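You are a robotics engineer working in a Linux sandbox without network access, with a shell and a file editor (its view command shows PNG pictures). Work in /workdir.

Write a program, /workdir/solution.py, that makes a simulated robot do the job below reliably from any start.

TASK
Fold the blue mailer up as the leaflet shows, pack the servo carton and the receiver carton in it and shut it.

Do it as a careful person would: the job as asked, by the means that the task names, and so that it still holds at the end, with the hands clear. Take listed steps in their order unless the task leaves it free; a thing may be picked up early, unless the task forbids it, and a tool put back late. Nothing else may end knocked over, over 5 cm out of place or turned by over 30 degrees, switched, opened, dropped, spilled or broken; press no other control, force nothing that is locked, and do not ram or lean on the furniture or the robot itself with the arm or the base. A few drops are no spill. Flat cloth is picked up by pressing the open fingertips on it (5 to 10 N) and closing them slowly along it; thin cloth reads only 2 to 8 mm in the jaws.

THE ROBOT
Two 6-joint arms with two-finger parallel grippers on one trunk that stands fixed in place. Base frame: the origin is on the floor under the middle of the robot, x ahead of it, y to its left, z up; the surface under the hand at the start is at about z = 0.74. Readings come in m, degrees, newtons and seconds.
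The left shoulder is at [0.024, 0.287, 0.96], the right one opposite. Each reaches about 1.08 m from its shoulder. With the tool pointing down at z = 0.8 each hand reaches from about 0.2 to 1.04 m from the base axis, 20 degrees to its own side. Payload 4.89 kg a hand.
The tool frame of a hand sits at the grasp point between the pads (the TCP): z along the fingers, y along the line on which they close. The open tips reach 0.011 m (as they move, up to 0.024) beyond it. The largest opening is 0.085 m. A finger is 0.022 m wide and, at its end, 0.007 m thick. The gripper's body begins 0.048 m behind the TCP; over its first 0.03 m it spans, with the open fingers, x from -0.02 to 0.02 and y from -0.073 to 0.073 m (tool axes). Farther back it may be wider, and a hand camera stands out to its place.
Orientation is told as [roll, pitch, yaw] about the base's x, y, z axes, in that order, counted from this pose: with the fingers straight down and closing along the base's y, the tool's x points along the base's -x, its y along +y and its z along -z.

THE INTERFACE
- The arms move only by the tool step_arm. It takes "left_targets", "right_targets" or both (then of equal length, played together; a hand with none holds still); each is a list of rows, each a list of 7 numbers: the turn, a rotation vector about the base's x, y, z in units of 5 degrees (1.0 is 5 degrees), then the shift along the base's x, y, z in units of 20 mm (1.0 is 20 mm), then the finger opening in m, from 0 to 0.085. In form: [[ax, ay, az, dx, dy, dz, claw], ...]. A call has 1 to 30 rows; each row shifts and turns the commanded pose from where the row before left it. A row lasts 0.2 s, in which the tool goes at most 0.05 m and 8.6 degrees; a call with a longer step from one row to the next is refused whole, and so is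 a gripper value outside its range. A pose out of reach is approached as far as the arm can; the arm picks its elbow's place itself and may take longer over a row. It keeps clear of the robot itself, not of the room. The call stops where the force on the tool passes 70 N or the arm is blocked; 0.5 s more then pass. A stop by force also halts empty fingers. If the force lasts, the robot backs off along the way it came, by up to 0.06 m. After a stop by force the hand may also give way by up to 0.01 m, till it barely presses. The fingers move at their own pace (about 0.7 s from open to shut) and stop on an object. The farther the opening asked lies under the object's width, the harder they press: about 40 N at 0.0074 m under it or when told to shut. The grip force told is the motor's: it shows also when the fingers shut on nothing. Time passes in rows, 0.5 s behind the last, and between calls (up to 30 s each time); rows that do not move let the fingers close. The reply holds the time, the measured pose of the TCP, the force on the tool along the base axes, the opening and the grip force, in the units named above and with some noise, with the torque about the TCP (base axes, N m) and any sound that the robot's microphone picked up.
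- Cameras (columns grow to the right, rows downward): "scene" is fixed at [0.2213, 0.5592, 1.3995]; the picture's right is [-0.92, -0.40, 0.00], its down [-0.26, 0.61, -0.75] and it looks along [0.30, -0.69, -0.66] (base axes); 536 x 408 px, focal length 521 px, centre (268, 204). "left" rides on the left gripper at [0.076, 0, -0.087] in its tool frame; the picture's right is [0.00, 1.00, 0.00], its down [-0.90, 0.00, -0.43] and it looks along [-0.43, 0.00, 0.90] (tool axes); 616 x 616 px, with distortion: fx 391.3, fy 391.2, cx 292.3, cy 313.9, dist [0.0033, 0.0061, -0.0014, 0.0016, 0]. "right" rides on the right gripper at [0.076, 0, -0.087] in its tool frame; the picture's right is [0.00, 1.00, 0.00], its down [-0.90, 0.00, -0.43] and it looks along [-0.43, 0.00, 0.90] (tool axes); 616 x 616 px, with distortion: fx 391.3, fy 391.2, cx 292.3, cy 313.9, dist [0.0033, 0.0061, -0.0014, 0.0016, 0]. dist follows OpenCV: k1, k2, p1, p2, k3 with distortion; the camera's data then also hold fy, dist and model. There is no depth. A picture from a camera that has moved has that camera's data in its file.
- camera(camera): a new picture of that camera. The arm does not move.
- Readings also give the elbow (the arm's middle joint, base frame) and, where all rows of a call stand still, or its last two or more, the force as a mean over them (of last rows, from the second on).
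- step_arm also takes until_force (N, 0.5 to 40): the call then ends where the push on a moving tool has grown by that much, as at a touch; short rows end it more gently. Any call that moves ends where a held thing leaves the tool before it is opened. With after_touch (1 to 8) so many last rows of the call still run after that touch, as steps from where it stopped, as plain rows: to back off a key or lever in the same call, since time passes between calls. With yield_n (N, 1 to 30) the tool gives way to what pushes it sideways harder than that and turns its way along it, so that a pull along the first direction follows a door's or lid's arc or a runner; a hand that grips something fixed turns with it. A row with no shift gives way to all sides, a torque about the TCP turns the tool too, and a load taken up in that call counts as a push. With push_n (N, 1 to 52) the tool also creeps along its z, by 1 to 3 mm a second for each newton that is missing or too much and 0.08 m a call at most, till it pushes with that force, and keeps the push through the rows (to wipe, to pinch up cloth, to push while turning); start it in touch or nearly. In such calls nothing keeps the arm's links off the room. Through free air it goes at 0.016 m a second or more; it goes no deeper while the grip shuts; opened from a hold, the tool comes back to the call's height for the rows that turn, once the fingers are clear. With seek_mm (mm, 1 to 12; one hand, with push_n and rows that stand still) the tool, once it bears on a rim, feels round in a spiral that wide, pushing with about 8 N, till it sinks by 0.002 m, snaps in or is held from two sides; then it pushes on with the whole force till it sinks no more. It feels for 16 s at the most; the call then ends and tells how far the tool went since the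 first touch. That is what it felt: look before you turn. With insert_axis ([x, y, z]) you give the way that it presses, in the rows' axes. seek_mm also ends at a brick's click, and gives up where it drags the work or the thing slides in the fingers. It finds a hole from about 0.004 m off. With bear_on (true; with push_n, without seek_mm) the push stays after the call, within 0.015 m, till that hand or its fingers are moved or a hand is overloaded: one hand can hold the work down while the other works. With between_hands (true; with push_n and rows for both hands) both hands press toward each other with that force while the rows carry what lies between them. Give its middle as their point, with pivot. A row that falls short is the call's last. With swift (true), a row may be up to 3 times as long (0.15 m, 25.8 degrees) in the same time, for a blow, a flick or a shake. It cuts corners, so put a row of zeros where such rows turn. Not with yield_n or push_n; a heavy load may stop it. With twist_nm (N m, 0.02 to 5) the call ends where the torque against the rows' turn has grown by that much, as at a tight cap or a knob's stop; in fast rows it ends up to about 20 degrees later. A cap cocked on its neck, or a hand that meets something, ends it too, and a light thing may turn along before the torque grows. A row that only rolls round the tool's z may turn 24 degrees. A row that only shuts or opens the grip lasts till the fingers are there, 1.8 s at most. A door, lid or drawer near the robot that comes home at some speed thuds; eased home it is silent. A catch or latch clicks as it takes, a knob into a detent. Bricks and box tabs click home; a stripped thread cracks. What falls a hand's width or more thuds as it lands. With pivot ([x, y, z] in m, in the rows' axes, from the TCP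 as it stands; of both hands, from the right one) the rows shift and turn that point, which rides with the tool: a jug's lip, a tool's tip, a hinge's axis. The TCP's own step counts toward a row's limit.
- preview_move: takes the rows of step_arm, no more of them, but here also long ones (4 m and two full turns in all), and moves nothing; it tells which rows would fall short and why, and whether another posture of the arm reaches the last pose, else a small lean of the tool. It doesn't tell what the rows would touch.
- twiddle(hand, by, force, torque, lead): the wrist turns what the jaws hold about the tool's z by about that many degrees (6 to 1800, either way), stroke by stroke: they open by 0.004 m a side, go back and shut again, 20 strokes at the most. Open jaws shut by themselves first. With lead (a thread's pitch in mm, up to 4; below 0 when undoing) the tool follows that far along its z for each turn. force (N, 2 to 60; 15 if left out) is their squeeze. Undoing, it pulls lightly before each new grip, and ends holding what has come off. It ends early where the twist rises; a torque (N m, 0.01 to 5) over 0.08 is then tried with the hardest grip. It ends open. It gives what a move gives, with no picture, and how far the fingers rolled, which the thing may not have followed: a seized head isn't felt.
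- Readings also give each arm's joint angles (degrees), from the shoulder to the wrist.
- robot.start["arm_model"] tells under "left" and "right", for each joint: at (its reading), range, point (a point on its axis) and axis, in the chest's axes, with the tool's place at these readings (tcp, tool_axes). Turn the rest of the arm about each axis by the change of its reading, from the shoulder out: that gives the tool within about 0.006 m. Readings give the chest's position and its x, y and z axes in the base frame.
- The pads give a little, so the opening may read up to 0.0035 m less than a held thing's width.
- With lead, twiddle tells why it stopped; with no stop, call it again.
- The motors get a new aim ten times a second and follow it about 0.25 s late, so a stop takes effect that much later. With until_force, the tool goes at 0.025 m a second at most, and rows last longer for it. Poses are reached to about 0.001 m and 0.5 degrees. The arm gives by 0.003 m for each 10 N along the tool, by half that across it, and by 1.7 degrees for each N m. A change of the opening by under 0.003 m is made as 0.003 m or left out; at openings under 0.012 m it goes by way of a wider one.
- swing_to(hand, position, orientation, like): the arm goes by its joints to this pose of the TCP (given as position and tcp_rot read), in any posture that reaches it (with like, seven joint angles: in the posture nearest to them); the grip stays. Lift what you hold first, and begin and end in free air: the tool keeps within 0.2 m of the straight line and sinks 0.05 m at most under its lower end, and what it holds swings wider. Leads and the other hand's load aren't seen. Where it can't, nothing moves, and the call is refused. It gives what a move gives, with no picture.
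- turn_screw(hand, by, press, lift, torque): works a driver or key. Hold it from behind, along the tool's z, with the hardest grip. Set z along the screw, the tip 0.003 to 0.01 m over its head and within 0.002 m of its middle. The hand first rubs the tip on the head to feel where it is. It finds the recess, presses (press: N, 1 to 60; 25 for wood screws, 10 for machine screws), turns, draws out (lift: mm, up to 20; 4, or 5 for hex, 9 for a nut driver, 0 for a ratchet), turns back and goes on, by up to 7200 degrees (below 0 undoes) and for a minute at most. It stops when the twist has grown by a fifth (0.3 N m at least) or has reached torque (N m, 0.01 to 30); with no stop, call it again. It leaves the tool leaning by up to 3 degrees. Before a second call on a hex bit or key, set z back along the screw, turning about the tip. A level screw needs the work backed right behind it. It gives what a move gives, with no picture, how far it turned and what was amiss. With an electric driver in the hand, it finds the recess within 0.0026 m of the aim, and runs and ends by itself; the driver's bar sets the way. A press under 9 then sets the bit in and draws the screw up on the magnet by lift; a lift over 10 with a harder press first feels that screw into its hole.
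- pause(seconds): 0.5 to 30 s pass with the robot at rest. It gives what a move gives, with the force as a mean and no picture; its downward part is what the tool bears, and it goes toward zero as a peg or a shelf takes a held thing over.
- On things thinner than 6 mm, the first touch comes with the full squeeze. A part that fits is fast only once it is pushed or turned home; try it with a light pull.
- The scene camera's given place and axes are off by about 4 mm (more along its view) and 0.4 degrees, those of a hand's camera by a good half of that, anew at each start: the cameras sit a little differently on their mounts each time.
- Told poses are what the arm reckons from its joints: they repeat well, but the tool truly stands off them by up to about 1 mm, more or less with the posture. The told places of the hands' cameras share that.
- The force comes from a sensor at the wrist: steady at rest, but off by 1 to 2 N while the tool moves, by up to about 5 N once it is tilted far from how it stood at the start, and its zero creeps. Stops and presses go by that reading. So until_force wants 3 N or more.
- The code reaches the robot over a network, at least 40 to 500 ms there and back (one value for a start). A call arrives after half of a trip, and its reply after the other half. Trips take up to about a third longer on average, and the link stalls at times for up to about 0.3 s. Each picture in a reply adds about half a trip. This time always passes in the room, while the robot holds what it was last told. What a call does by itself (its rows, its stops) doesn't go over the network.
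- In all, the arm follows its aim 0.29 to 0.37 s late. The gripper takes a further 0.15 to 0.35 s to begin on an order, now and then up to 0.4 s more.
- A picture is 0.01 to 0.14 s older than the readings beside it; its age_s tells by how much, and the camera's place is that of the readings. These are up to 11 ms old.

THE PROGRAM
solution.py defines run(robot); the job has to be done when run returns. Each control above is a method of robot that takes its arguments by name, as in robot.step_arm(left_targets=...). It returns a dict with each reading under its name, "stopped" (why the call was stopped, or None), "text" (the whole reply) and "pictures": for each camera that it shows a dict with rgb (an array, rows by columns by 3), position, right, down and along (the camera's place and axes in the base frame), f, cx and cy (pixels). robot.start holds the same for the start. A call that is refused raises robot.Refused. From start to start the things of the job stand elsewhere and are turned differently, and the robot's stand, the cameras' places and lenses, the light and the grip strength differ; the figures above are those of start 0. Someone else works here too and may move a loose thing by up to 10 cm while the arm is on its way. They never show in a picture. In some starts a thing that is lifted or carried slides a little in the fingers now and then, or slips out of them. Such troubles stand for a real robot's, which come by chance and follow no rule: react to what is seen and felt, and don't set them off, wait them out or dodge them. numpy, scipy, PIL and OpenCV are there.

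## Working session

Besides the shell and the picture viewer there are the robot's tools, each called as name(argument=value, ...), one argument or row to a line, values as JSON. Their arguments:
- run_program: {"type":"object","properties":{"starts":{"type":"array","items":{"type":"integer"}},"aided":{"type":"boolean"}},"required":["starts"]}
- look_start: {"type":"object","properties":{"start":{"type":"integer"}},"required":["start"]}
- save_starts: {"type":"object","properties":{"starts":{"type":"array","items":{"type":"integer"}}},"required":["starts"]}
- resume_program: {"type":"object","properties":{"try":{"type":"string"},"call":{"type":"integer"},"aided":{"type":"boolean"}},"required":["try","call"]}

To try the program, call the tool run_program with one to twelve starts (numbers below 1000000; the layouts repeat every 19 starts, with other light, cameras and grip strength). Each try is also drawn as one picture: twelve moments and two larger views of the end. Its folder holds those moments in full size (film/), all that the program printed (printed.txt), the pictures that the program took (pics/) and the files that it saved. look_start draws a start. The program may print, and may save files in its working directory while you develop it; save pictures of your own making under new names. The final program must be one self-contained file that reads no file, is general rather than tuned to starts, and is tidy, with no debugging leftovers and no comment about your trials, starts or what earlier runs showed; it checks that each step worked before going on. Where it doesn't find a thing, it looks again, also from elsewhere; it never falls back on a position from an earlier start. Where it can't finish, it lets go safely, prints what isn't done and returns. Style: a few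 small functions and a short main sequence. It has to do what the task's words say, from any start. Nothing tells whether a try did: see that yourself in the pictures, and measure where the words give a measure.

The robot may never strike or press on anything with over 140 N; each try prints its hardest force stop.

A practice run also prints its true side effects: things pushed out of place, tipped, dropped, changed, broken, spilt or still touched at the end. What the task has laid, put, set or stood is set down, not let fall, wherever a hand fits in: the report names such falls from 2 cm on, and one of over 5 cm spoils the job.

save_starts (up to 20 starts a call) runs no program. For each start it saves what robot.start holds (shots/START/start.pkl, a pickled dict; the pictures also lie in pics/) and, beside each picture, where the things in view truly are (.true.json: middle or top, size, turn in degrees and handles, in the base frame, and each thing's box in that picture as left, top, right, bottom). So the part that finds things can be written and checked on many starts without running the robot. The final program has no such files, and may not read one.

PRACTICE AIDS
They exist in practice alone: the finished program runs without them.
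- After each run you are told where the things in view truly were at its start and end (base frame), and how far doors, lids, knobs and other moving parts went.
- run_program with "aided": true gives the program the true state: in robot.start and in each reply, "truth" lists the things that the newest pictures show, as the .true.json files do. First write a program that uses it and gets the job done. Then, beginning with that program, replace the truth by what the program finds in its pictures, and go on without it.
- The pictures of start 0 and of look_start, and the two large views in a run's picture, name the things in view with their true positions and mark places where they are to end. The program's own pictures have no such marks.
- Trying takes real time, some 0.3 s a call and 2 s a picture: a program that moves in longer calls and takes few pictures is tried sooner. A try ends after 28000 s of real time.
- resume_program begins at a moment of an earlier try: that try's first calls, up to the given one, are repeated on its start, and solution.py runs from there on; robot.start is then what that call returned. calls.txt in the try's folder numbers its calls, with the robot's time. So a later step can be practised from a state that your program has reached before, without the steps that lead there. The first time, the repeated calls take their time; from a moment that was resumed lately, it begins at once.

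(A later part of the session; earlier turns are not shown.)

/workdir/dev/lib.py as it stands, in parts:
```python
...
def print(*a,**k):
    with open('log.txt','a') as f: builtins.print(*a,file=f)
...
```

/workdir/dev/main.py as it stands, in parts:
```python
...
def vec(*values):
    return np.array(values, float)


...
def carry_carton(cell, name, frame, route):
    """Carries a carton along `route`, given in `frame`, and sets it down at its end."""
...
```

```bash
cd /workdir; cmp dev/main.py solution.py && echo same; wc -l solution.py; awk 'length>118{print FILENAME": "FNR": "length}' solution.py; sed -n 1,420p solution.py
```

```text
same
1158 solution.py
solution.py: 718: 119
"""Folds the blue mailer from its flat blank, packs the two cartons and shuts it.

Lengths are in mm, angles in degrees, forces in N.  The bench frame has its origin
on the table top, x to the robot's right, y away from the robot and z up.  Paths are
written in the frame of the thing worked on; the mailer's y points toward its lid.
"""
import re
from contextlib import suppress

import cv2
import numpy as np
from scipy.spatial.transform import Rotation

X, Y, Z = np.eye(3)
BENCH = np.stack([-Y, X, Z], 1)            # the bench's axes in the robot's base frame
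TABLE_TOP = 740 * Z
SIDE = {"left": -1, "right": 1}
OTHER = {"left": "right", "right": "left"}
OPEN = 85
LOOKOUT = np.array([170, -90, 320])        # from the mailer's middle to a hand that looks at it
CARTONS = {"servo carton": ("yellow", (58, 36, 18)), "receiver carton": ("red", (52, 34, 17))}


class Trouble(Exception):
    """A step did not go as planned."""


# ---------------------------------------------------------------- geometry

def vec(*values):
    return np.array(values, float)


def unit(v):
    return v / np.linalg.norm(v)


def sin(angle):
    return np.sin(np.radians(angle))


def cos(angle):
    return np.cos(np.radians(angle))


def wrap(angle):
    return (angle + 180) % 360 - 180


def turn(axis, angle):
    return Rotation.from_rotvec(axis * angle, degrees=True).as_matrix()


def turn_between(before, after):
    return Rotation.from_matrix(after @ before.T).as_rotvec(degrees=True)


def span(first, last, step=4):
    return np.linspace(first, last, int(np.ceil(abs(last - first) / step)) + 1)


def pointing(way, camera):
    """Tool axes with the fingers along `way` and the hand's camera toward `camera`."""
    z = unit(way)
    x = unit(camera - z * (camera @ z))
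    return np.stack([x, np.cross(z, x), z], 1)


def leaning(toward, tilt, camera=-Y):
    """Tool axes with the fingers down and the wrist tilted toward a level direction."""
    return pointing(-Z * cos(tilt) - unit(toward) * sin(tilt), camera)


def upright(camera=-Y):
    return pointing(-Z, camera)


def tip_length(opening):
    """How far the fingertips reach beyond the TCP."""
    return np.sqrt(57.5 ** 2 - (opening / 2 - 5.5) ** 2) - 33


def tip_bulge(axes, way):
    """How far the shut fingertips stand out from their middle along `way`."""
    return max(way @ axes @ vec(x, y * half, -back) for x in (-11, 11) for y in (-1, 1)
               for half, back in ((6.5, 0), (12.5, 6)))


# ---------------------------------------------------------------- models of the things

def mailer_panels():
    """name: (panel it hangs on, way out from its crease, place of the crease, flat outline).

    The three panels of a side flap share one fold angle.  The base's own angle is that
    of a blank which has rocked over on its back crease.
    """
    def mirrored(*points):
        return [(s * x, y) for x, y in points for s in (-1, 1)]

    panels = {
        "base": (None, -Y, -56.5, mirrored((98.2, -56.5), (98.2, 56.5))),
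        "front": ("base", -Y, 56.5, mirrored((95, -56.5), (95, -119))),
        "back": ("base", Y, 56.5, mirrored((95, 56.5), (95, 119.3))),
        "lid": ("back", Y, 119.3, mirrored((87, 119.3), (87, 229.1))),
        "tuck": ("lid", Y, 229.1, mirrored((82, 229.1), (82, 268), (79.6, 277), (73, 283.6), (64, 286))),
    }
    ear = [(95, 58), (146.5, 58), (146.5, 101), (122, 116), (95, 117.5)]
    wing = [(87, 122), (100, 125), (110, 131), (120, 140), (130, 153), (140, 168), (140, 203), (87, 222)]
    for side, s in SIDE.items():
        for name, parent, crease, outline in (
                ("front ear", "front", 95, [(x, -y) for x, y in ear]),
                ("back ear", "back", 95, ear),
                ("wing", "lid", 87, wing),
                ("side", "base", 98.2, [(x, y) for x in (98.2, 161.3) for y in (-56.5, 56.5)]),
                ("side, top", side + " side", 161.3, [(x, y) for x in (161.3, 168) for y in (-54, 54)]),
                ("side, inner", side + " side, top", 168, [(168, -53), (168, 53), (228, -50), (228, 50)])):
            panels[f"{side} {name}"] = (parent, s * X, crease, [(s * x, y) for x, y in outline])
    return panels


PANELS = mailer_panels()


def middle(thing):
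    return vec(thing["x"], thing["y"], 0)


def mailer_solids(mailer):
    """Both faces of each panel in the bench frame; `mailer` holds x, y, yaw and fold angles."""
    placed, solids = {None: (turn(Z, mailer["yaw"]), middle(mailer))}, []
    for name, (parent, out, crease, outline) in PANELS.items():
        axes, origin = placed[parent]
        fold, hinge = turn(np.cross(out, Z), mailer.get(name.split(",")[0], 0)), out * crease + 1.5 * Z
        axes, origin = placed[name] = axes @ fold, origin + axes @ (hinge - fold @ hinge)
        solids.append(np.array([[(x, y, z) for x, y in outline] for z in (0, 3)]) @ axes.T + origin)
    return solids


def carton_solids(carton):
    corners = np.array([[(x, y, z) for x in (-0.5, 0.5) for y in (-0.5, 0.5) for z in (0, 1)]])
    return [corners * carton["size"] @ turn(Z, carton["yaw"]).T + middle(carton)]


# ---------------------------------------------------------------- seeing

class View:
    """A hand camera's picture, sorted by colour, with the camera's place in the bench frame."""

    def __init__(self, picture, mount_error):
        self.picture, self.mount_error = picture, mount_error
        self.place = BENCH.T @ (1000 * np.array(picture["position"]) - TABLE_TOP)
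        self.axes = BENCH.T @ np.stack([picture[k] for k in ("right", "down", "along")], 1)
        rgb = cv2.GaussianBlur(np.asarray(picture["rgb"], np.float32), (0, 0), 0.7) + 4
        red, green, blue = np.log(rgb).transpose(2, 0, 1)
        self.warmth = warmth = red - blue
        cross = cv2.getStructuringElement(cv2.MORPH_CROSS, (3, 3))
        self.colour = {"blue": cv2.dilate(np.uint8(warmth < -0.1), cross) > 0,
                       "yellow": (green - blue > 1.1) & (red - green < 0.5), "red": red - green > 0.6}
        tan = (warmth > 0.25) & (warmth < 1) & (red > 4.4)
        usual = np.median(warmth[tan]) if tan.any() else 0.45
        self.colour["table"] = (warmth > usual - 0.12) & (warmth < 1) & (red > 4.2)

    def pixels(self, points):
        """Where points of the bench frame show in the picture."""
        place = self.place + self.axes @ self.mount_error[:3]
        seen = (points - place) @ self.axes @ turn(self.mount_error[3:], 0.1)
        x, y = (seen[..., i] / np.maximum(seen[..., 2], 20) for i in (0, 1))
        x, y = np.clip(x, -3, 3), np.clip(y, -3, 3)
        k1, k2, p1, p2, _ = self.picture["dist"]
        r = np.minimum(x * x + y * y, 2)
        gain = 1 + k1 * r + k2 * r * r
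        u = x * gain + 2 * p1 * x * y + p2 * (r + 2 * x * x)
        v = y * gain + 2 * p2 * x * y + p1 * (r + 2 * y * y)
        return np.stack([self.picture["f"] * u + self.picture["cx"],
                         self.picture["fy"] * v + self.picture["cy"]], -1)

    def sample(self, image, points):
        """An image's values where a grid of points shows."""
        return cv2.remap(np.float32(image), np.float32(self.pixels(points)), None, cv2.INTER_LINEAR)

    def expect(self, shape):
        """Sets the silhouette to match; what is neither it nor bare table may hide it."""
        self.shape = seamless(np.uint8(shape)).astype(np.float32)
        self.known = seamless(np.uint8(shape | self.colour["table"])).astype(np.float32)

    def mismatch(self, solids, shrink):
        """The blurred difference between the silhouette of the solids' near faces and the one seen."""
        drawn = np.zeros(self.shape.shape, np.uint8)
        for faces in solids:
            near = faces[np.linalg.norm(faces[:, 0] - self.place, axis=1).argmin()]
            cv2.fillConvexPoly(drawn, cv2.convexHull(np.int32(16 * self.pixels(near))), 255, cv2.LINE_AA, 4)
        difference = (seamless(drawn) * np.float32(1 / 255) - self.shape) * self.known
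        small = cv2.resize(difference, None, fx=1 / shrink, fy=1 / shrink, interpolation=cv2.INTER_AREA)
        return cv2.GaussianBlur(small, (0, 0), 1).ravel()


def seamless(mask):
    return cv2.morphologyEx(mask, cv2.MORPH_CLOSE, np.ones((7, 7), np.uint8))


def minimise(residual, values, step, rounds=8):
    """Damped Gauss-Newton; returns the best values found and their squared residual."""
    error = residual(values)
    for _ in range(rounds):
        slopes = np.stack([(residual(values + d) - error) / step for d in step * np.eye(len(values))], 1)
        curvature, gradient = slopes.T @ slopes, slopes.T @ error
        change = -np.linalg.solve(curvature + 0.01 / step ** 2 * np.eye(len(values)), gradient)
        change /= max(1, np.abs(change).max() / (8 * step))
        for share in (2, 1, 0.4):
            tried = residual(values + share * change)
            if tried @ tried < error @ error:
                values, error = values + share * change, tried
                break
        else:
            break
    return values, float(error @ error)


def fit(views, solids, thing, folds=()):
    """Moves a model and the named folds until its silhouette matches; returns (cost, thing)."""
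    for shrink, free in ((14, ()), (7, folds), (4, folds)):
        names = ("x", "y", "yaw", *free)

        def residual(values):
            model = solids({**thing, **dict(zip(names, values))})
            return np.concatenate([view.mismatch(model, shrink) for view in views])

        values, cost = minimise(residual, np.array([thing.get(n, 0.0) for n in names]), shrink / 7)
        thing = {**thing, **dict(zip(names, values))}
    return cost, thing


def agreement(views, solids):
    """The share of a model's unhidden silhouette that shows in the expected colour."""
    errors = np.concatenate([view.mismatch(solids, 2) for view in views])
    matched = sum(view.shape.sum() for view in views) / 4 + errors.clip(None, 0).sum()
    return matched / (matched + errors.clip(0).sum() + 10)


def ear_angle(views, mailer, ear):
    """The angle at which an ear's pale cut edge shows against the blue; 0 if at none."""
    def contrast(angle):
        outer, inner = mailer_solids({**mailer, ear: angle})[list(PANELS).index(ear)]
        corners = (outer + inner) / 2
        edge = np.vstack([np.linspace(corners[2], corners[3], 12), np.linspace(corners[3], corners[4], 12)[:6]])
        lines = np.array([edge + k * (inner[0] - outer[0]) for k in (-1.7, 0, 1.7)])
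        warmth = np.array([view.sample(view.warmth, lines).mean(1) for view in views])
        return np.mean(warmth[:, 1] - warmth[:, ::2].max(1))

    best, angle = max((contrast(angle), angle) for angle in range(30, 130, 2))
    return angle if best > 0.13 else 0


CELL = 5
GRID = np.stack(np.meshgrid(np.arange(-700, 700, CELL), np.arange(150, 1050, CELL), [0.0]), -1)[:, :, 0]


def top_map(views, colour, height=0):
    return np.any([view.sample(view.colour[colour], GRID + height * Z) > 0.5 for view in views], 0).astype(np.uint8)


def biggest_patch(mask):
    count, labels, stats, _ = cv2.connectedComponentsWithStats(mask)
    return labels == 1 + np.argmax(stats[1:, cv2.CC_STAT_AREA]) if count > 1 else mask > 0


def grown(mask, by):
    return cv2.distanceTransform(np.uint8(mask == 0), cv2.DIST_L2, 5) * CELL <= by


def find_blank(views):
    """The flat blank's pose, by trying its outline in every turn over the blue seen from above."""
    blue = biggest_patch(top_map(views, "blue")).astype(np.float32)
    scene = np.pad(blue - top_map(views, "table"), 60)
    best = (-np.inf,)
    for yaw in range(-180, 180, 5):
        outline = np.zeros((121, 121), np.float32)
        for solid in mailer_solids({"x": 60 * CELL, "y": 60 * CELL, "yaw": yaw}):
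            cv2.fillConvexPoly(outline, cv2.convexHull(np.int32(solid[0, :, :2] / CELL + 0.5)), 1)
        _, score, _, (column, row) = cv2.minMaxLoc(cv2.matchTemplate(scene, outline, cv2.TM_CCORR))
        best = max(best, (score / outline.sum(), *GRID[row, column, :2], yaw))
    return dict(zip(("x", "y", "yaw"), best[1:])) if best[0] > 0.6 else None


def spot_carton(views, name):
    """The rough place of a carton, or None."""
    patch = biggest_patch(grown(top_map(views, CARTONS[name][0], 12), 10).astype(np.uint8))
    return GRID[patch].mean(0) if patch.sum() * CELL ** 2 > 2200 else None


def measure_carton(view, name):
    """The pose and size of a carton that shows whole in a near view, or None."""
    colour, (length, width, height) = CARTONS[name]
    spot = spot_carton([view], name)
    if spot is None:
        return None
    near = biggest_patch(cv2.dilate(view.colour[colour].astype(np.uint8), np.ones((15, 15), np.uint8)))
    shape = np.zeros(near.shape, np.uint8)
    cv2.fillConvexPoly(shape, cv2.convexHull(cv2.findNonZero(np.uint8(near & view.colour[colour]))), 1)
    view.expect(shape > 0)
    view.known = np.maximum(view.known, view.colour["blue"])
    guesses = [{"x": spot[0], "y": spot[1], "yaw": yaw, "size": size} for yaw in (-60, 0, 60)
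               for size in ((width, length, height), (height, length, width), (height, width, length))]
    _, carton = min((fit([view], carton_solids, guess) for guess in guesses), key=lambda f: f[0])
    carton["yaw"] = wrap(2 * carton["yaw"]) / 2
    return carton if agreement([view], carton_solids(carton)) > 0.8 else None


# ---------------------------------------------------------------- the robot

class Cell:
    """The two hands, and what is known of the bench.  A pose is (TCP, axes, opening)."""

    def __init__(self, robot):
        self.robot, self.reading = robot, robot.start
        self.aim = {hand: self.measured(hand, OPEN) for hand in SIDE}
        self.mount_error = {hand: np.zeros(6) for hand in SIDE}
        self.origin, self.axes = np.zeros(3), np.eye(3)
        self.mailer, self.cartons, self.clicks = None, {}, 0
        self.free_table = self.near_edge = self.far_edge = None

    def work_on(self, thing):
        self.origin, self.axes = middle(thing), turn(Z, thing["yaw"])

    def measured(self, hand, opening):
        axes = Rotation.from_euler("xyz", self.reading[hand + "_tcp_rot"], degrees=True).as_matrix()
        place = 1000 * np.array(self.reading[hand + "_position"]) - TABLE_TOP
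        return BENCH.T @ place, BENCH.T @ axes @ np.diag([-1, 1, -1]), opening

    def force(self, hand):
        return self.axes.T @ BENCH.T @ self.reading[hand + "_ft_force"]

    def opening(self, hand):
        return 1000 * self.reading[hand + "_opening"]

    def pose(self, tip, axes, opening=0, tip_at=None):
        """The pose that puts the middle of the fingertips, as at opening `tip_at`, at `tip`."""
        axes = self.axes @ axes
        length = tip_length(opening if tip_at is None else tip_at)
        return self.origin + self.axes @ tip - axes[:, 2] * length, axes, opening

    def tip(self, hand):
        """The commanded place of the fingertips and the tool's axes, in the working frame."""
        place, axes, opening = self.aim[hand]
        return self.axes.T @ (place + axes[:, 2] * tip_length(opening) - self.origin), self.axes.T @ axes

    def view(self, hand):
        """A picture from a hand that rests in free air; its aim is taken afresh there."""
        self.aim[hand] = self.measured(hand, self.aim[hand][2])
        return View(self.robot.camera(camera=hand)["pictures"][hand], self.mount_error[hand])

    def take(self, reading):
        self.reading = reading
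        self.clicks += "click" in reading["text"]

    def pause(self, seconds):
        self.take(self.robot.pause(seconds=seconds))

    def send(self, tracks, **options):
        """Plays one call's worth of poses."""
        rows = {}
        for hand, track in tracks.items():
            rows[hand + "_targets"] = [
                [float(v) for v in (*BENCH @ turn_between(a[1], b[1]) / 5, *BENCH @ (b[0] - a[0]) / 20,
                                    b[2] / 1000)] for a, b in zip([self.aim[hand]] + track, track)]
        self.take(self.robot.step_arm(**rows, **options))
        self.aim.update({hand: track[-1] for hand, track in tracks.items()})

    def tracks(self, paths, speed):
        """Cuts lists of poses into rows of at most `speed` and 7 degrees, the hands in step."""
        tracks = {hand: [self.aim[hand]] for hand in paths}
        for i in range(max(map(len, paths.values()))):
            legs = {hand: (tracks[hand][-1], path[min(i, len(path) - 1)]) for hand, path in paths.items()}
            rows = max(1, *(int(np.ceil(max(np.linalg.norm(b[0] - a[0]) / speed,
                                            np.linalg.norm(turn_between(a[1], b[1])) / 7)))
                            for a, b in legs.values()))
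            for hand, (a, b) in legs.items():
                tracks[hand] += [(a[0] + (b[0] - a[0]) * t, turn(turn_between(a[1], b[1]), t) @ a[1], b[2])
                                 for t in np.arange(1, rows + 1) / rows]
        return {hand: track[1:] for hand, track in tracks.items()}

    def move(self, paths, speed=30, resumes=3, **options):
        """Takes hands through lists of poses; True if the touch asked for ended the move.

        Any stop relaxes both hands.  When it was only card sliding out of the fingers, or a
        jolt to the hand that holds still, both take up their aims again and the move goes on.
        """
        tracks = self.tracks(paths, speed)
        while any(tracks.values()):
            self.send({hand: track[:30] for hand, track in tracks.items()}, **options)
            text, played = self.reading["text"], 30
            if self.reading["stopped"] or "out of reach" in text:
                wanted = self.aim
                self.aim = {hand: self.measured(hand, wanted[hand][2]) for hand in SIDE}
                stop = re.search(r"stopped in row (\d+)(.*)", text)
                harmless = stop and ("left the tool" in stop[2]
                                     or any(f"({hand} hand)" in stop[2] for hand in SIDE if hand not in paths))
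                if stop and not harmless and "until_force" in options:
                    return True
                if not (harmless and resumes):
                    raise Trouble(self.reading["stopped"] or "a pose is out of reach")
                played, resumes = int(stop[1]), resumes - 1
                wanted.update({hand: track[:played][-1] for hand, track in tracks.items()})
                self.move({hand: [pose] for hand, pose in wanted.items()}, 5, resumes)
            tracks = {hand: track[played:] for hand, track in tracks.items()}
        return False

    def follow(self, hand, poses, speed=30, **options):
        return self.move({hand: poses}, speed, **options)

    def go(self, hand, tips, axes=None, opening=None, speed=30, **options):
        axes = self.tip(hand)[1] if axes is None else axes
        opening = self.aim[hand][2] if opening is None else opening
        return self.follow(hand, [self.pose(tip, axes, opening) for tip in tips], speed, **options)

    def shift(self, hand, by, speed=30, **options):
        return self.go(hand, [self.tip(hand)[0] + by] * 2, speed=speed, **options)

    def jaws(self, hand, opening):
        self.follow(hand, [(*self.aim[hand][:2], opening)] * 2)
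```

```bash
cd /workdir; sed -n 420,800p solution.py
```

```text
        self.follow(hand, [(*self.aim[hand][:2], opening)] * 2)


def press(cell, hand, way, force, zero, stiffness, stride, steps):
    """Steps along `way` until the hand pushes with `force`; True if it does."""
    while True:
        missing = force + (cell.force(hand) - zero) @ way
        if abs(missing) < max(1.3, 0.1 * force) or not steps:
            return missing < 0.25 * force
        cell.shift(hand, way * np.clip(missing / stiffness, -stride, stride))
        steps -= 1


def gripping(cell, hand):
    return cell.reading[hand + "_finger_force"] > 1.5 and cell.opening(hand) > 1.5


def hold_down(cell, hand, x, y, axes, force=35):
    """Pins the card to the table with the shut fingertips."""
    cell.go(hand, [vec(x, y, 110), vec(x, y, 80), vec(x, y, 80)], axes, 0)
    if cell.go(hand, [vec(x, y, 14)] * 2, speed=5, until_force=10):
        raise Trouble("something is in the way of the holding hand")
    zero = cell.force(hand)
    cell.go(hand, [vec(x, y, -6)] * 2, speed=5)
    if not press(cell, hand, -Z, force, zero, 2.6, 10, steps=4):
        raise Trouble("no firm hold on the card")


def beside(cell, hand, offset, axes, opening):
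    """A pose on the hand's own side of the mailer, square to the bench."""
    tip = middle(cell.mailer) + offset * vec(SIDE[hand], 1, 1)
    return tip - axes[:, 2] * tip_length(opening), axes, opening


def stand_by(cell, hand):
    return beside(cell, hand, vec(280, -20, 220), upright(), cell.aim[hand][2])


def withdraw(cell, hands=SIDE):
    """Lifts the hands straight off the work and takes them to its sides."""
    paths = {}
    for hand in hands:
        place, axes, opening = cell.aim[hand]
        rise = max(0, 150 - cell.tip(hand)[0][2])
        paths[hand] = [(place + rise * Z, axes, opening), stand_by(cell, hand)]
    cell.move(paths, speed=40)


def let_go(cell):
    """Sets down what a hand carries, opens it and takes both hands away."""
    for hand in SIDE:
        if gripping(cell, hand):
            if cell.opening(hand) > 15:
                cell.shift(hand, -cell.tip(hand)[0][2] * Z, speed=4, until_force=4)
            cell.jaws(hand, min(OPEN, cell.opening(hand) + 15))
    withdraw(cell)


def attempt(cell, action, worked, tries=4):
    """Does an action again and again until the check `worked` passes."""
    reason = "it does not look as it should"
    for _ in range(tries):
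        try:
            action()
        except Trouble as trouble:
            reason = trouble
            let_go(cell)
        if worked():
            return
    raise Trouble(reason)


def mailer_views(cell, hands, offset):
    cell.move({hand: [beside(cell, hand, offset, leaning(SIDE[hand] * X, 27), OPEN)] * 4 for hand in hands}, 40)
    views = [cell.view(hand) for hand in hands]
    for view in views:
        view.expect(view.colour["blue"])
    return views


def fit_mailer(views, guesses, folds):
    """The best fit from several guesses; the first one is kept unless another is clearly better."""
    guesses = guesses + [{**guess, "base": guess["back"]} for guess in guesses if 20 < guess.get("back", 0) < 60]
    fits = [fit(views, mailer_solids, guess, folds + ["base"] * ("base" in guess)) for guess in guesses]
    return min(fits, key=lambda f: f[0] * (1 if f is fits[0] else 1.15))[1]


def look(cell, hands=SIDE, expected=None):
    """Measures the mailer anew, trying it as expected, as it was and sprung half way back."""
    expected = expected or {}
    hoped = {**cell.mailer, **expected}
    ears = [name for name in expected if name.endswith("ear")]
    folds = [name for name in PANELS if name in expected and name not in ears
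             or name in ("front", "back") and hoped.get(name, 0) > 20]
    sprung = {**hoped, **{name: 0.55 * hoped[name] for name in folds if name in expected}}
    guesses = [hoped, cell.mailer, sprung] if expected else [hoped]
    withdraw(cell, hands)
    for offset, enough in ((LOOKOUT, 0.92), (vec(230, -60, 420), 0.9), (vec(130, 0, 430), 0.86)):
        views = mailer_views(cell, hands, offset)
        places = [{}]
        if offset is not LOOKOUT:
            places += [{"x": hoped["x"] + x, "y": cell.mailer["y"] + y} for x in (-60, 60) for y in (-60, 60)]
            places += [find_blank(views) or {}]
        found = fit_mailer(views, [{**guess, **place} for place in places for guess in guesses], folds)
        if agreement(views, mailer_solids(found)) > enough:
            break
    else:
        raise Trouble("the mailer is not to be seen")
    cell.move({hand: [stand_by(cell, hand)] for hand in hands}, speed=40)
    found.pop("base", None)
    cell.mailer = {**found, "yaw": wrap(found["yaw"]), **{ear: ear_angle(views, found, ear) for ear in ears}}
    cell.work_on(found)
    return views


def look_while_held(cell, hand):
    """Makes sure with one camera that the mailer stayed in place under the other hand."""
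    before = cell.mailer
    look(cell, [hand])
    moved = np.linalg.norm(middle(cell.mailer) - middle(before)) + 2 * abs(wrap(cell.mailer["yaw"] - before["yaw"]))
    if moved > 25:
        raise Trouble("the mailer has moved")
    if moved < 5:
        cell.mailer = before
        cell.work_on(before)


def looks_like(cell, goal, tolerance):
    look(cell, expected=goal)
    return all(abs(cell.mailer[name] - goal[name]) < tolerance for name in goal)


def fold(cell, action, goal, tolerance=12):
    """Does a folding action until a look shows the mailer at the angles of `goal`."""
    attempt(cell, action, lambda: looks_like(cell, goal, tolerance))


# ---------------------------------------------------------------- the bench

def survey(cell):
    """Finds the blank, the cartons and the free table from high above."""
    views = []
    for x, y in ((250, 400), (250, 650), (120, 520), (400, 520)):
        cell.move({hand: [cell.pose(vec(s * x, y, 430), upright(), OPEN)] * 3 for hand, s in SIDE.items()}, 40)
        views += [cell.view(hand) for hand in SIDE]
        cell.mailer = find_blank(views)
        cell.cartons = {name: spot_carton(views, name) for name in CARTONS}
        if len(views) > 2 and cell.mailer and all(spot is not None for spot in cell.cartons.values()):
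            break
    else:
        raise Trouble("the blank or a carton is not to be seen")
    covered = grown(biggest_patch(top_map(views, "blue")), 15)
    table = biggest_patch(cv2.morphologyEx(top_map(views, "table"), cv2.MORPH_OPEN, np.ones((3, 3), np.uint8)))
    cell.near_edge = GRID[np.argmax(table.sum(1) * CELL > 300), 0, 1]
    for spot in cell.cartons.values():
        covered |= np.linalg.norm(GRID - spot, axis=2) < 60
    cell.free_table = ~grown(~grown(table | covered, 10), 10) & (GRID[..., 1] >= cell.near_edge)
    ahead = ~cell.free_table & (np.abs(GRID[..., 0]) < 200) & (GRID[..., 1] > cell.near_edge + 150)
    cell.far_edge = GRID[ahead, 1].min(initial=1000)


def calibrate(cell):
    """Finds how each camera sits on its mount, from views of the flat blank; True if they agree."""
    views = []
    for hand, s in SIDE.items():
        cell.move({h: [beside(cell, h, vec(330, 0, 350), upright(), OPEN)] for h in SIDE}, speed=40)
        for offset, axes in ((LOOKOUT, leaning(s * X, 27)), (280 * Z, upright(s * X)), (280 * Z, upright(-s * X))):
            cell.follow(hand, [beside(cell, hand, offset, a, OPEN) for a in (upright(), axes, axes, axes)], 40)
            views.append(cell.view(hand))
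            views[-1].expect(views[-1].colour["blue"])
    cell.move({h: [beside(cell, h, vec(330, 0, 350), upright(), OPEN)] for h in SIDE}, speed=40)
    _, blank = fit(views, mailer_solids, cell.mailer)
    values = np.r_[blank["x"], blank["y"], blank["yaw"], np.zeros(12)]
    for shrink in (7, 3):
        def residual(values):
            cell.mount_error["left"][:], cell.mount_error["right"][:] = values[3:9], values[9:]
            cell.mailer = dict(zip(("x", "y", "yaw"), values))
            solids = mailer_solids(cell.mailer)
            return np.concatenate([view.mismatch(solids, shrink) for view in views] + [0.6 * values[3:] / shrink])

        values, _ = minimise(residual, values, 0.5)
        residual(values)
    return min(agreement([view], mailer_solids(cell.mailer)) for view in views) > 0.95


def take_stock(cell):
    for _ in range(3):
        survey(cell)
        if calibrate(cell):
            return
    raise Trouble("the views of the blank do not agree")


def work_place(cell, room):
    """Where the mailer's base is to lie, with `room` behind it."""
    return vec(0, max(cell.near_edge + 70, min(cell.far_edge - room, 560)), 0)


# ---------------------------------------------------------------- the cartons

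def approach_carton(cell, name):
    """Brings the nearer hand over a carton, following it if it has moved; returns both."""
    spot = cell.cartons[name]
    hand = "right" if spot[0] > cell.mailer["x"] else "left"
    for offset in (vec(0, 10, 170), vec(0, 20, 330), vec(0, -120, 330), vec(0, 140, 330)):
        cell.work_on({"x": spot[0], "y": spot[1], "yaw": 0})
        cell.go(hand, [offset] * 3, upright(), OPEN)
        carton = measure_carton(cell.view(hand), name)
        for _ in range(4):
            if not carton:
                break
            cell.work_on(carton)
            cell.cartons[name] = middle(carton)
            cell.go(hand, [vec(0, 0, carton["size"][2] + 55)] * 3, upright(), OPEN)
            before, carton = carton, measure_carton(cell.view(hand), name)
            if carton and np.linalg.norm(middle(carton) - middle(before)) < 10:
                carton["yaw"] = before["yaw"] + wrap(2 * (carton["yaw"] - before["yaw"])) / 2
                cell.work_on(carton)
                return hand, carton
    raise Trouble(f"the {name} is not to be seen")


def pick_carton(cell, name):
    """Takes a carton lightly by its long sides; returns the hand and the fingertips' height."""
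    hand, carton = approach_carton(cell, name)
    width, _, height = carton["size"]
    grip, low = width - 2, max(4, height - 16)
    cell.follow(hand, [cell.pose(vec(0, 0, height + 12), upright(), width + 24, grip)] * 2)
    if cell.follow(hand, [cell.pose(vec(0, 0, low), upright(), width + 24, grip)], speed=5, until_force=8):
        raise Trouble(f"a finger met the {name}")
    cell.jaws(hand, grip)
    if not gripping(cell, hand):
        raise Trouble(f"the {name} is not in the fingers")
    return hand, low


def carry_carton(cell, name, frame, route):
    """Carries a carton along `route`, given in `frame`, and sets it down at its end."""
    hand, low = pick_carton(cell, name)
    try:
        cell.shift(hand, 18 * Z, speed=9, resumes=0)
        cell.work_on(frame)
        cell.go(hand, [spot + low * Z for spot in route[:-1]] + [route[-1] + (low + 12) * Z], upright(),
                speed=18, resumes=0)
        if not gripping(cell, hand):
            raise Trouble(f"the {name} slipped out of the fingers")
        cell.go(hand, [route[-1] + (low - 2) * Z], speed=2, until_force=4)
    finally:
        cell.cartons[name] = cell.aim[hand][0] * vec(1, 1, 0)
    cell.jaws(hand, cell.opening(hand) + 7)
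    cell.shift(hand, 90 * Z, speed=15)


def intrusion(cell, places):
    """How deep places lie in the room that the blank and the hands need."""
    zones = ((middle(cell.mailer), 380), (work_place(cell, 360), 440), (work_place(cell, 285), 440))
    return np.max([reach - np.linalg.norm(places - centre, axis=-1) for centre, reach in zones], 0).clip(0)


def set_aside(cell, name):
    """Takes a carton to the nearest free place that is out of the way."""
    cost = np.linalg.norm(GRID - cell.cartons[name], axis=2) + 10 * intrusion(cell, GRID)
    cost[grown(~cell.free_table, 70) | (GRID[..., 1] > 720)] = np.inf
    for other in set(CARTONS) - {name}:
        cost[np.linalg.norm(GRID - cell.cartons[other], axis=2) < 150] = np.inf
    spot = GRID.reshape(-1, 3)[cost.argmin()]

    def carry():
        carry_carton(cell, name, {"x": spot[0], "y": spot[1], "yaw": 0}, [18 * Z, 0 * Z])

    def arrived():
        _, carton = approach_carton(cell, name)
        withdraw(cell)
        return intrusion(cell, middle(carton)) < intrusion(cell, spot) + 30

    if intrusion(cell, cell.cartons[name]) > 20:
        attempt(cell, carry, arrived)


def clear_bench(cell):
    for name in CARTONS:
        set_aside(cell, name)


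def in_mailer(cell, place):
    return turn(Z, -cell.mailer["yaw"]) @ (place - middle(cell.mailer))


def pack(cell, name):
    """Lays a carton in the box, beside the other one."""
    def inside(place):
        return np.all(np.abs(in_mailer(cell, place)) < (92, 55, 1))

    def carry():
        s = np.sign(in_mailer(cell, cell.cartons[name])[0])
        taken = [in_mailer(cell, place)[0] for place in cell.cartons.values() if inside(place)]
        x = np.clip(taken[0] - 58 * np.sign(taken[0]), -52, 52) if taken else 29 * s
        carry_carton(cell, name, cell.mailer,
                     [vec(230 * s, -3, 18), vec(170 * s, -3, 18), vec(160 * s, -3, 76), vec(x, -3, 76), vec(x, -3, 3)])

    def packed():
        spot = spot_carton(look(cell), name)
        if spot is not None:
            cell.cartons[name] = spot
        return spot is not None and inside(spot)

    attempt(cell, carry, packed, tries=5)


def pack_cartons(cell):
    for name in CARTONS:
        pack(cell, name)


# ---------------------------------------------------------------- front and back wall

def meet_edge(cell, hand, edge, out, axes, force):
    """Sets the open hand's outer finger on the table and draws it against a panel's edge."""
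    start = edge + out * (5 - OPEN / 2)
    cell.go(hand, [start + 30 * Z, start + 8 * Z, start + 8 * Z], axes, OPEN)
    zero = cell.force(hand)
    cell.go(hand, [start + 1.6 * Z] * 2, speed=4)
    press(cell, hand, -Z, 2.5, zero, 3, 1, steps=3)
    cell.shift(hand, -5 * out, speed=3)
    press(cell, hand, -out, force, zero, 3, 3, steps=6)
    return cell.tip(hand)[0]


def pry_path(start, out, length, angles, tighten=0):
    """The arc on which a fingertip lifts a panel by its edge."""
    radii = length - tighten * np.minimum(1, angles / 25) ** 2
    return [start + out * (r * cos(a) - length) + Z * r * sin(a) for r, a in zip(radii, angles)]


def grab_front_wall(cell):
    """Pries the front wall up and takes it between the pads; returns the hand that has it."""
    yaw = wrap(cell.mailer["yaw"])
    hand = "right" if yaw > -5 else "left"
    s = SIDE[hand] if abs(yaw) < 90 else -SIDE[hand]
    holder = OTHER[hand]
    hold_down(cell, holder, -15 * s, 5, leaning(cell.axes.T @ X * SIDE[holder], 45, cell.axes.T @ -Y), 48)
    look_while_held(cell, hand)
    axes, angle = leaning(-Y, 3, s * X), cell.mailer.get("front", 0)
    cell.go(hand, [vec(35 * s, -80, 120)], axes, OPEN)
    if angle < 20:
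        for force, top in ((11, 25), (10, 60)):
            start = meet_edge(cell, hand, vec(35 * s, -119, 0), -Y, axes, force)
            cell.go(hand, pry_path(start, -Y, 62.5, span(0, top, 2)), speed=10)
            if top < 60:
                cell.shift(hand, -15 * Y, speed=5)
    else:
        cell.go(hand, [vec(35 * s, -22 - 62.5 * cos(angle), 62.5 * sin(angle) - 14)])
    cell.go(hand, [vec(35 * s, -30, min(58, cell.tip(hand)[0][2] + 4)), vec(35 * s, -30, 32)],
            upright(s * X), speed=8)
    cell.follow(hand, [cell.pose(vec(35 * s, -56.5, 34.5), upright(s * X))] * 4, speed=8)
    withdraw(cell, [holder])
    cell.mailer["front"] = 90
    check_wall_held(cell, hand)
    return hand


def check_wall_held(cell, hand):
    if not 1.5 < cell.opening(hand) < 6:
        raise Trouble("the front wall is not in the fingers")


def drag(cell, hand, goal):
    """Slides the held mailer to `goal` and turns its lid away from the robot."""
    place, axes, _ = cell.aim[hand]
    start, yaw = middle(cell.mailer), wrap(cell.mailer["yaw"])
    path = []
    for t in span(0, 1, 0.1)[1:]:
        centre = start + (goal - start) * t
        cell.mailer.update(x=centre[0], y=centre[1], yaw=yaw * (1 - t))
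        cell.mailer["y"] -= max(0, np.hstack(mailer_solids(cell.mailer))[..., 1].max() + 25 - cell.far_edge)
        swing = turn(Z, -yaw * t)
        path.append((middle(cell.mailer) + swing @ (place - start), swing @ axes, 0))
    cell.follow(hand, path, speed=15)
    cell.work_on(cell.mailer)
    check_wall_held(cell, hand)
```

```bash
cd /workdir; sed -n 800,1160p solution.py
```

```text
def tip_base(cell, hand):
    """Starts the back crease by tipping the base up while the back wall is held down."""
    holder = OTHER[hand]
    s = SIDE[holder]
    look(cell, [holder])
    hold_down(cell, holder, 55 * s, 95, leaning(vec(0.8 * s, 0.6, 0), 45, vec(-0.8 * s, -0.6, 0)))
    tip, axes = cell.tip(hand)

    def tipped(angle):
        lean = turn(-X, max(0, angle - 60))
        crease = vec(0, 56.5 - 113 * cos(angle), 1.5 + 113 * sin(angle))
        return cell.pose(crease + lean @ (tip - vec(0, -56.5, 1.5)), lean @ axes)

    cell.follow(hand, [tipped(a) for a in span(0, 88)], speed=12)
    cell.pause(5)
    cell.follow(hand, [tipped(a) for a in span(88, 50)], speed=12)
    cell.go(holder, [cell.tip(holder)[0] + vec(20 * s, 15, 25), vec(300 * s, 120, 150)])
    withdraw(cell, [holder])
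    cell.follow(hand, [tipped(a) for a in span(50, 0)], speed=12)
    cell.mailer["back"] = 42


def release_front_wall(cell, hand):
    tip, axes = cell.tip(hand)
    crease = vec(0, -56.5, 1.5)
    cell.follow(hand, [cell.pose(crease + turn(X, a) @ (tip - crease), turn(X, a) @ axes) for a in span(0, 30)])
    cell.jaws(hand, OPEN)
    cell.shift(hand, 60 * Z)


def start_creases(cell):
    """Brings the blank square before the robot, with both long walls half way up."""
    hand = grab_front_wall(cell)
    if cell.mailer.get("back", 0) < 25:
        drag(cell, hand, work_place(cell, 360))
        tip_base(cell, hand)
    drag(cell, hand, work_place(cell, 285))
    release_front_wall(cell, hand)


def hold_side_flap(cell):
    hold_down(cell, "left", -140, -20, leaning(-X, 45))
    look_while_held(cell, "right")


def crease_back_wall(cell, over=163):
    """Swings the back wall over by the lid's end, then bends it on close to its crease."""
    def at(angle, radius, drop=0):
        return vec(-15, 67.5, 1.5 - drop) + turn(X, angle) @ vec(0, radius, -1.5)

    def by_end(angle):
        inset = np.interp(angle, (40, 90, 165), (32, 23, 18))
        return at(angle, 228, inset) if angle < 90 else at(angle, 228 - inset)

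    hold_side_flap(cell)
    first = cell.mailer["back"] - 12
    hand = "right"
    cell.go(hand, [vec(150, -50, 300), vec(150, 260, 260), by_end(first) + vec(0, 15, 50), by_end(first)],
            upright(), 0)
    cell.go(hand, [by_end(a) for a in span(first, 135, 2.5)], speed=12)
    cell.go(hand, [at(135, 50)] + [at(a, 50) for a in span(135, over, 2.5)], speed=15)
    cell.pause(6)
    cell.go(hand, [at(a, 50) for a in span(over, 135)] + [by_end(a) for a in span(135, 78)], speed=15)
    cell.shift(hand, 70 * Z)
    cell.mailer.update({side + " back ear": -28 for side in SIDE})


def crease_front_wall(cell, over=161):
    def at(angle):
        along = turn(-X, angle) @ vec(0, -(62.5 if angle < 90 else 50), -1.5)
        return vec(-25, -67.5, 1.5) + along - 14 * Z * (angle < 90)

    hold_side_flap(cell)
    first = cell.mailer["front"] - 13
    hand = "right"
    cell.go(hand, [vec(150, -100, 250), vec(-25, -130, 130), at(first)], upright(), 0)
    cell.go(hand, [at(a) for a in span(first, over, 2.5)], speed=12)
    cell.pause(6)
    cell.go(hand, [at(a) for a in span(over, 75)], speed=12)
    cell.shift(hand, 80 * Z)
    cell.mailer.update({side + " front ear": -24 for side in SIDE})


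def raise_walls(cell):
    look(cell)
    fold(cell, lambda: start_creases(cell), {"front": 50, "back": 42, "yaw": 0, "y": work_place(cell, 285)[1]}, 20)
    fold(cell, lambda: crease_back_wall(cell), {"back": 91})
    fold(cell, lambda: crease_front_wall(cell), {"front": 90})


# ---------------------------------------------------------------- ears and side walls

def hold_base(cell, hand):
    s = SIDE[hand]
    hold_down(cell, hand, 30 * s, -7, leaning(s * X, 20, s * X))
    look_while_held(cell, OTHER[hand])


def fold_ear(cell, hand, end, over=155):
    """Sweeps an ear in over the base; `end` is 1 for the back wall's and -1 for the front wall's."""
    s = SIDE[hand]

    def at(angle, height):
        along, face = vec(s * cos(angle), -end * sin(angle), 0), vec(-s * sin(angle), -end * cos(angle), 0)
        skew = end * np.interp(angle, (0, 155), (10, -20) if end > 0 else (-9, 0))
        axes = pointing(-vec(s * sin(50), np.tan(np.radians(skew)), cos(50)), -Y)
        return cell.pose(vec(95 * s, 56.5 * end, height) + 34 * along - face * (1.5 + tip_bulge(axes, face)), axes)

    inward = [at(a, np.interp(a, (70, 155), (26, 18))) for a in span(-55, over, 8)]
    place, axes, _ = inward[0]
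    cell.follow(hand, [(place + cell.axes @ d, axes, 0)
                       for d in (vec(90 * s, 10 + 20 * end, 100), vec(15 * s, 10 + 20 * end, 0), 0 * Z)])
    cell.follow(hand, inward, speed=12)
    cell.pause(5)
    cell.follow(hand, [at(a, np.interp(a, (100, 155), (14, 18))) for a in span(over, 65, 8)], speed=12)
    cell.shift(hand, vec(50 * s, 0, 60))


def fold_ears(cell):
    def both_ears(hand):
        hold_base(cell, OTHER[hand])
        fold_ear(cell, hand, 1)
        fold_ear(cell, hand, -1)

    for hand in SIDE:
        fold(cell, lambda: both_ears(hand), {hand + " front ear": 88, hand + " back ear": 88}, 20)


def pry_side(cell, hand):
    """Lifts the side flap off the table, far enough for a finger to get under it."""
    out = SIDE[hand] * X
    axes = leaning(out, 3)
    cell.go(hand, [190 * out + 120 * Z], axes, OPEN)
    for force, tighten, top in ((7, 8, 25), (5, 12, 36)):
        start = meet_edge(cell, hand, 228 * out, out, axes, force)
        cell.go(hand, pry_path(start, out, 129.8, span(0, top, 2.5), tighten), speed=12)
        cell.pause(2)
        down = span(top, 12, 6)
        cell.go(hand, [tip + out * 0.6 * (top - a)
                       for tip, a in zip(pry_path(start, out, 129.8, down, tighten), down)], speed=12)


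def astride(cell, hand, x, z, opening=60, lean=0):
    """A pose across a side wall that leans out by `lean`: the inner pad at x, the tips at z."""
    s = SIDE[hand]
    hinge, swing = vec(98.2 * s, 0, 1.5), turn(s * Y, lean)
    return cell.pose(hinge + swing @ (vec(s * (x + opening / 2), -3, z) - hinge), swing @ upright(), opening)


def raise_side(cell, hand):
    """Swings the side flap up with the back of the inner finger and bends it over the ears."""
    def raised(angle):
        radius, drop = np.interp(angle, (7, 30), (129, 121)), np.interp(angle, (7, 30, 60), (14, 15, 20))
        return 110.7 + radius * cos(angle) + 1.5 * sin(angle), max(3, 1.5 + radius * sin(angle) - drop)

    under = [(257, 30), (252, 3), (244.5, 3)]
    over = [raised(a) for a in span(7, 90)] + [(97.5, 100), (82.5, 96), (70, 87), (60, 76), (56, 66)]
    for path, speed in ((under, 30), (over, 12)):
        cell.follow(hand, [astride(cell, hand, x, z) for x, z in path], speed)


def catch_side(cell, hand):
    """Takes a side flap that has sprung half way back between the fingers and rights it."""
    lean = max(0, 90 - cell.mailer[hand + " side"])
    cell.follow(hand, [astride(cell, hand, 56, 130, lean=lean)] * 2)
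    cell.follow(hand, [astride(cell, hand, 56, 50, lean=a) for a in span(lean, 0)], speed=10)


def roll_side(cell, hand):
    """Pinches the inner wall down against the ears and sets its tabs in their slots."""
    def pinch(*steps):
        for step in steps:
            cell.follow(hand, [astride(cell, hand, *step)] * 2, speed=8)

    clicks = cell.clicks
    pinch((56, 50, 54), (62, 34, 44), (70, 20, 32))
    for squeeze in (6, 0, 0):
        pinch((75, 13, 26), (83, 14, 18), *[(95 - squeeze / 2, 18, squeeze)] * 2)
        if cell.opening(hand) < 10.5:
            break
    if not 7.5 < cell.opening(hand) < 12:
        raise Trouble("the side flap has not gone down inside")
    for _ in range(4):
        if cell.clicks == clicks and cell.force(hand)[2] < 25:
            cell.shift(hand, -4 * Z, speed=4)
    cell.jaws(hand, 30)


def press_side_home(cell, hand):
    """Presses on a side wall's top, so that its tabs go right through their slots."""
    top = vec(93.5 * SIDE[hand], 0, 67)
    cell.go(hand, [top + 22 * Z] * 2, upright(), speed=20)
    cell.go(hand, [top + 8 * Z] * 5, opening=0)
    zero = cell.force(hand)
    cell.go(hand, [top - 5 * Z] * 2, speed=4)
    if not press(cell, hand, -Z, 52, zero, 3.3, 6, steps=5):
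        raise Trouble("the side wall does not bear the press")
    cell.pause(1)
    cell.shift(hand, 40 * Z, speed=10)


def lock_side(cell, hand):
    hold_base(cell, OTHER[hand])
    if cell.mailer.get(hand + " side", 0) < 28:
        pry_side(cell, hand)
        raise_side(cell, hand)
    else:
        catch_side(cell, hand)
    roll_side(cell, hand)
    press_side_home(cell, hand)


def lock_sides(cell):
    """A side wall is locked when it stands by itself and its tabs were heard to click."""
    for hand in SIDE:
        clicks = cell.clicks
        attempt(cell, lambda: lock_side(cell, hand),
                lambda: looks_like(cell, {hand + " side": 90}, 12) and cell.clicks > clicks)
        cell.mailer[hand + " side"] = 90


# ---------------------------------------------------------------- the lid

def hold_side_wall(cell, hand):
    axes = leaning(-Y, 30)
    spot = vec(95 * SIDE[hand], -15, 42)
    cell.follow(hand, [cell.pose(spot - axes[:, 2] * back, axes, 40, 0) for back in (110, 0, 0)])
    cell.jaws(hand, 0)
    cell.shift(hand, -3 * Z)
    look_while_held(cell, OTHER[hand])


def release_side_wall(cell, hand):
    cell.jaws(hand, 40)
    cell.shift(hand, -100 * cell.tip(hand)[1][:, 2])


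def fold_tuck(cell, hand, over=82):
    """Takes the tuck flap by a corner and bends it forward."""
    s, first = SIDE[hand], cell.mailer.get("tuck", 0)

    def at(angle, opening=0, back=0):
        sway, bend = np.interp(angle - first, (0, 60), (0, 10)), turn(X, angle)
        crease = vec(0, 56.5 + 109.8 * sin(sway), 64.3 + 109.8 * cos(sway))
        axes = leaning(s * X, 45, s * X)
        return cell.pose(crease + bend @ (vec(50 * s, 0, 22) - axes[:, 2] * back), bend @ axes, opening, 0)

    cell.follow(hand, [at(first, 60, 90), at(first, 60), at(first, 60)])
    cell.jaws(hand, 0)
    cell.follow(hand, [at(a) for a in span(first, over, 6)])
    cell.pause(6)
    cell.follow(hand, [at(a) for a in span(over, 52, 6)])
    cell.jaws(hand, 40)
    cell.follow(hand, [at(52, 40, 90)])


def fold_wing(cell, hand, over=170):
    s = SIDE[hand]

    def at(angle):
        along, face = vec(s * cos(angle), -sin(angle), 0), vec(-s * sin(angle), -cos(angle), 0)
        skew = np.interp(angle, (0, 170), (10, -25))
        axes = pointing(-vec(s * sin(65), np.tan(np.radians(skew)), cos(65)), -Y)
        return cell.pose(vec(87 * s, 56.5, 120) + 42 * along - face * (1.5 + tip_bulge(axes, face)), axes)

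    place, axes, _ = at(-25)
    cell.follow(hand, [(place + cell.axes @ d, axes, 0) for d in (vec(100 * s, -40, 80), vec(50 * s, 0, 0), 0 * Z)])
    cell.follow(hand, [at(a) for a in span(-25, over, 8)], speed=12)
    cell.pause(5)
    cell.follow(hand, [at(a) for a in span(over, 70, 8)], speed=12)
    cell.shift(hand, 70 * s * X)


def fold_lid_flaps(cell):
    def with_box_held(action, hand):
        hold_side_wall(cell, OTHER[hand])
        action(cell, hand)
        release_side_wall(cell, OTHER[hand])

    fold(cell, lambda: with_box_held(fold_tuck, "right"), {"tuck": 52}, 20)
    for hand in SIDE:
        fold(cell, lambda: with_box_held(fold_wing, hand), {hand + " wing": 93})


def back_up(cell, hand):
    """Stands the fingertips behind the back wall, so that the box cannot slide away."""
    s = SIDE[hand]
    axes = leaning(vec(s, 1, 0), 55, vec(-s, -1, 0))
    spot = vec(0, 54.5 + tip_bulge(axes, -Y), 30)
    cell.go(hand, [vec(200 * s, 0, 230), vec(160 * s, 130, 130), spot + vec(20 * s, 30, 10)], axes, 0)
    cell.go(hand, [spot] * 2, speed=8)


def close_lid(cell, hand):
    """Steers the tuck flap in behind the front wall with one finger while the other lowers the lid."""
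    hinge = vec(0, 56.5, 64.3)

    def rear_finger(tip, tilt, opening=60):
        return cell.pose(tip - turn(X, tilt) @ Y * opening / 2, leaning(-Y, tilt, SIDE[hand] * X), opening)

    def on_tuck(lid, tuck, radius):
        depth = radius * sin(tuck) + 2.5
        tilt = max(0, lid - np.degrees(np.arccos(depth / 60)))
        clear = 1.5 + 7 * max(0, sin(90 + tilt - lid - tuck))
        front = hinge + turn(X, lid) @ (109.8 * Z + turn(X, tuck) @ vec(0, clear, radius))
        return front + 60 * turn(X, tilt) @ Y, tilt

    keys = np.array([(0, 38, 36), (0, 55, 36), (5, 75, 38), (10, 92, 41), (25, 100, 42),
                     (40, 108, 41), (52, 115, 39), (60, 117, 37), (68, 113, 33), (74, 108, 24)], float)
    keys[:, 0] = np.maximum(keys[:, 0], min(cell.mailer.get("lid", 0), 48))
    place, axes, opening = rear_finger(*on_tuck(*keys[0]))
    cell.follow(hand, [(place + cell.axes @ d, axes, opening) for d in (vec(0, -50, 80), 30 * Z, 0 * Z)])
    zero = cell.force(hand)
    cell.follow(hand, [rear_finger(*on_tuck(*(a + (b - a) * t))) for a, b in zip(keys, keys[1:])
                       for t in span(0, 1, 0.25)[1:]], speed=12)
    tip, tilt = on_tuck(*keys[-1])
    cell.follow(hand, [rear_finger(hinge + turn(X, np.interp(t, (0, 1, 2), (0, 6, 20.5))) @ (tip - hinge),
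                                   tilt * max(0, 1 - t), min(OPEN, 60 + 25 * t))
                       for t in span(0, 2, 0.2) for _ in range(2)])
    press(cell, hand, -Z, 14, zero, 3.3, 2.5, steps=5)
    cell.pause(5)
    cell.shift(hand, 40 * Z, speed=5)


def shut(cell):
    def close():
        back_up(cell, "left")
        close_lid(cell, "right")
        cell.shift("left", vec(-30, 30, 20))

    fold(cell, close, {"lid": 90, "tuck": 90}, 7)


# ---------------------------------------------------------------- the job

STEPS = {"finding the blank and the cartons": take_stock,
         "making room": clear_bench,
         "raising the front and back wall": raise_walls,
         "folding the ears in": fold_ears,
         "locking the side walls": lock_sides,
         "packing the cartons": pack_cartons,
         "folding the lid's flaps": fold_lid_flaps,
         "shutting the lid": shut}


def run(robot):
    cell, to_do = Cell(robot), list(STEPS)
    try:
        for name, step in STEPS.items():
            step(cell)
            to_do.remove(name)
        print("The mailer is folded, packed and shut.")
    except (Trouble, robot.Refused) as trouble:
        print(f"Stopped: {trouble}. Not done: {'; '.join(to_do)}.")
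        with suppress(Trouble, robot.Refused):
            if cell.mailer:
                let_go(cell)
```

```bash
cd /workdir; python - <<'E'
p='dev/main.py'
s=open(p).read()
old="""        carry_carton(cell, name, cell.mailer,
                     [vec(230 * s, -3, 18), vec(170 * s, -3, 18), vec(160 * s, -3, 76), vec(x, -3, 76), vec(x, -3, 3)])
"""
new="""        route = ((230 * s, 18), (170 * s, 18), (160 * s, 76), (x, 76), (x, 3))
        carry_carton(cell, name, cell.mailer, [vec(across, -3, height) for across, height in route])
"""
assert old in s
open(p,'w').write(s.replace(old,new))
E
cp dev/main.py solution.py; python -m py_compile solution.py && awk 'length>118{print FNR": "length}' solution.py; python -c "print([(s,s%19) for s in (109,113,102,111,114,117,118,108)])"
```

```text
[(109, 14), (113, 18), (102, 7), (111, 16), (114, 0), (117, 3), (118, 4), (108, 13)]
```

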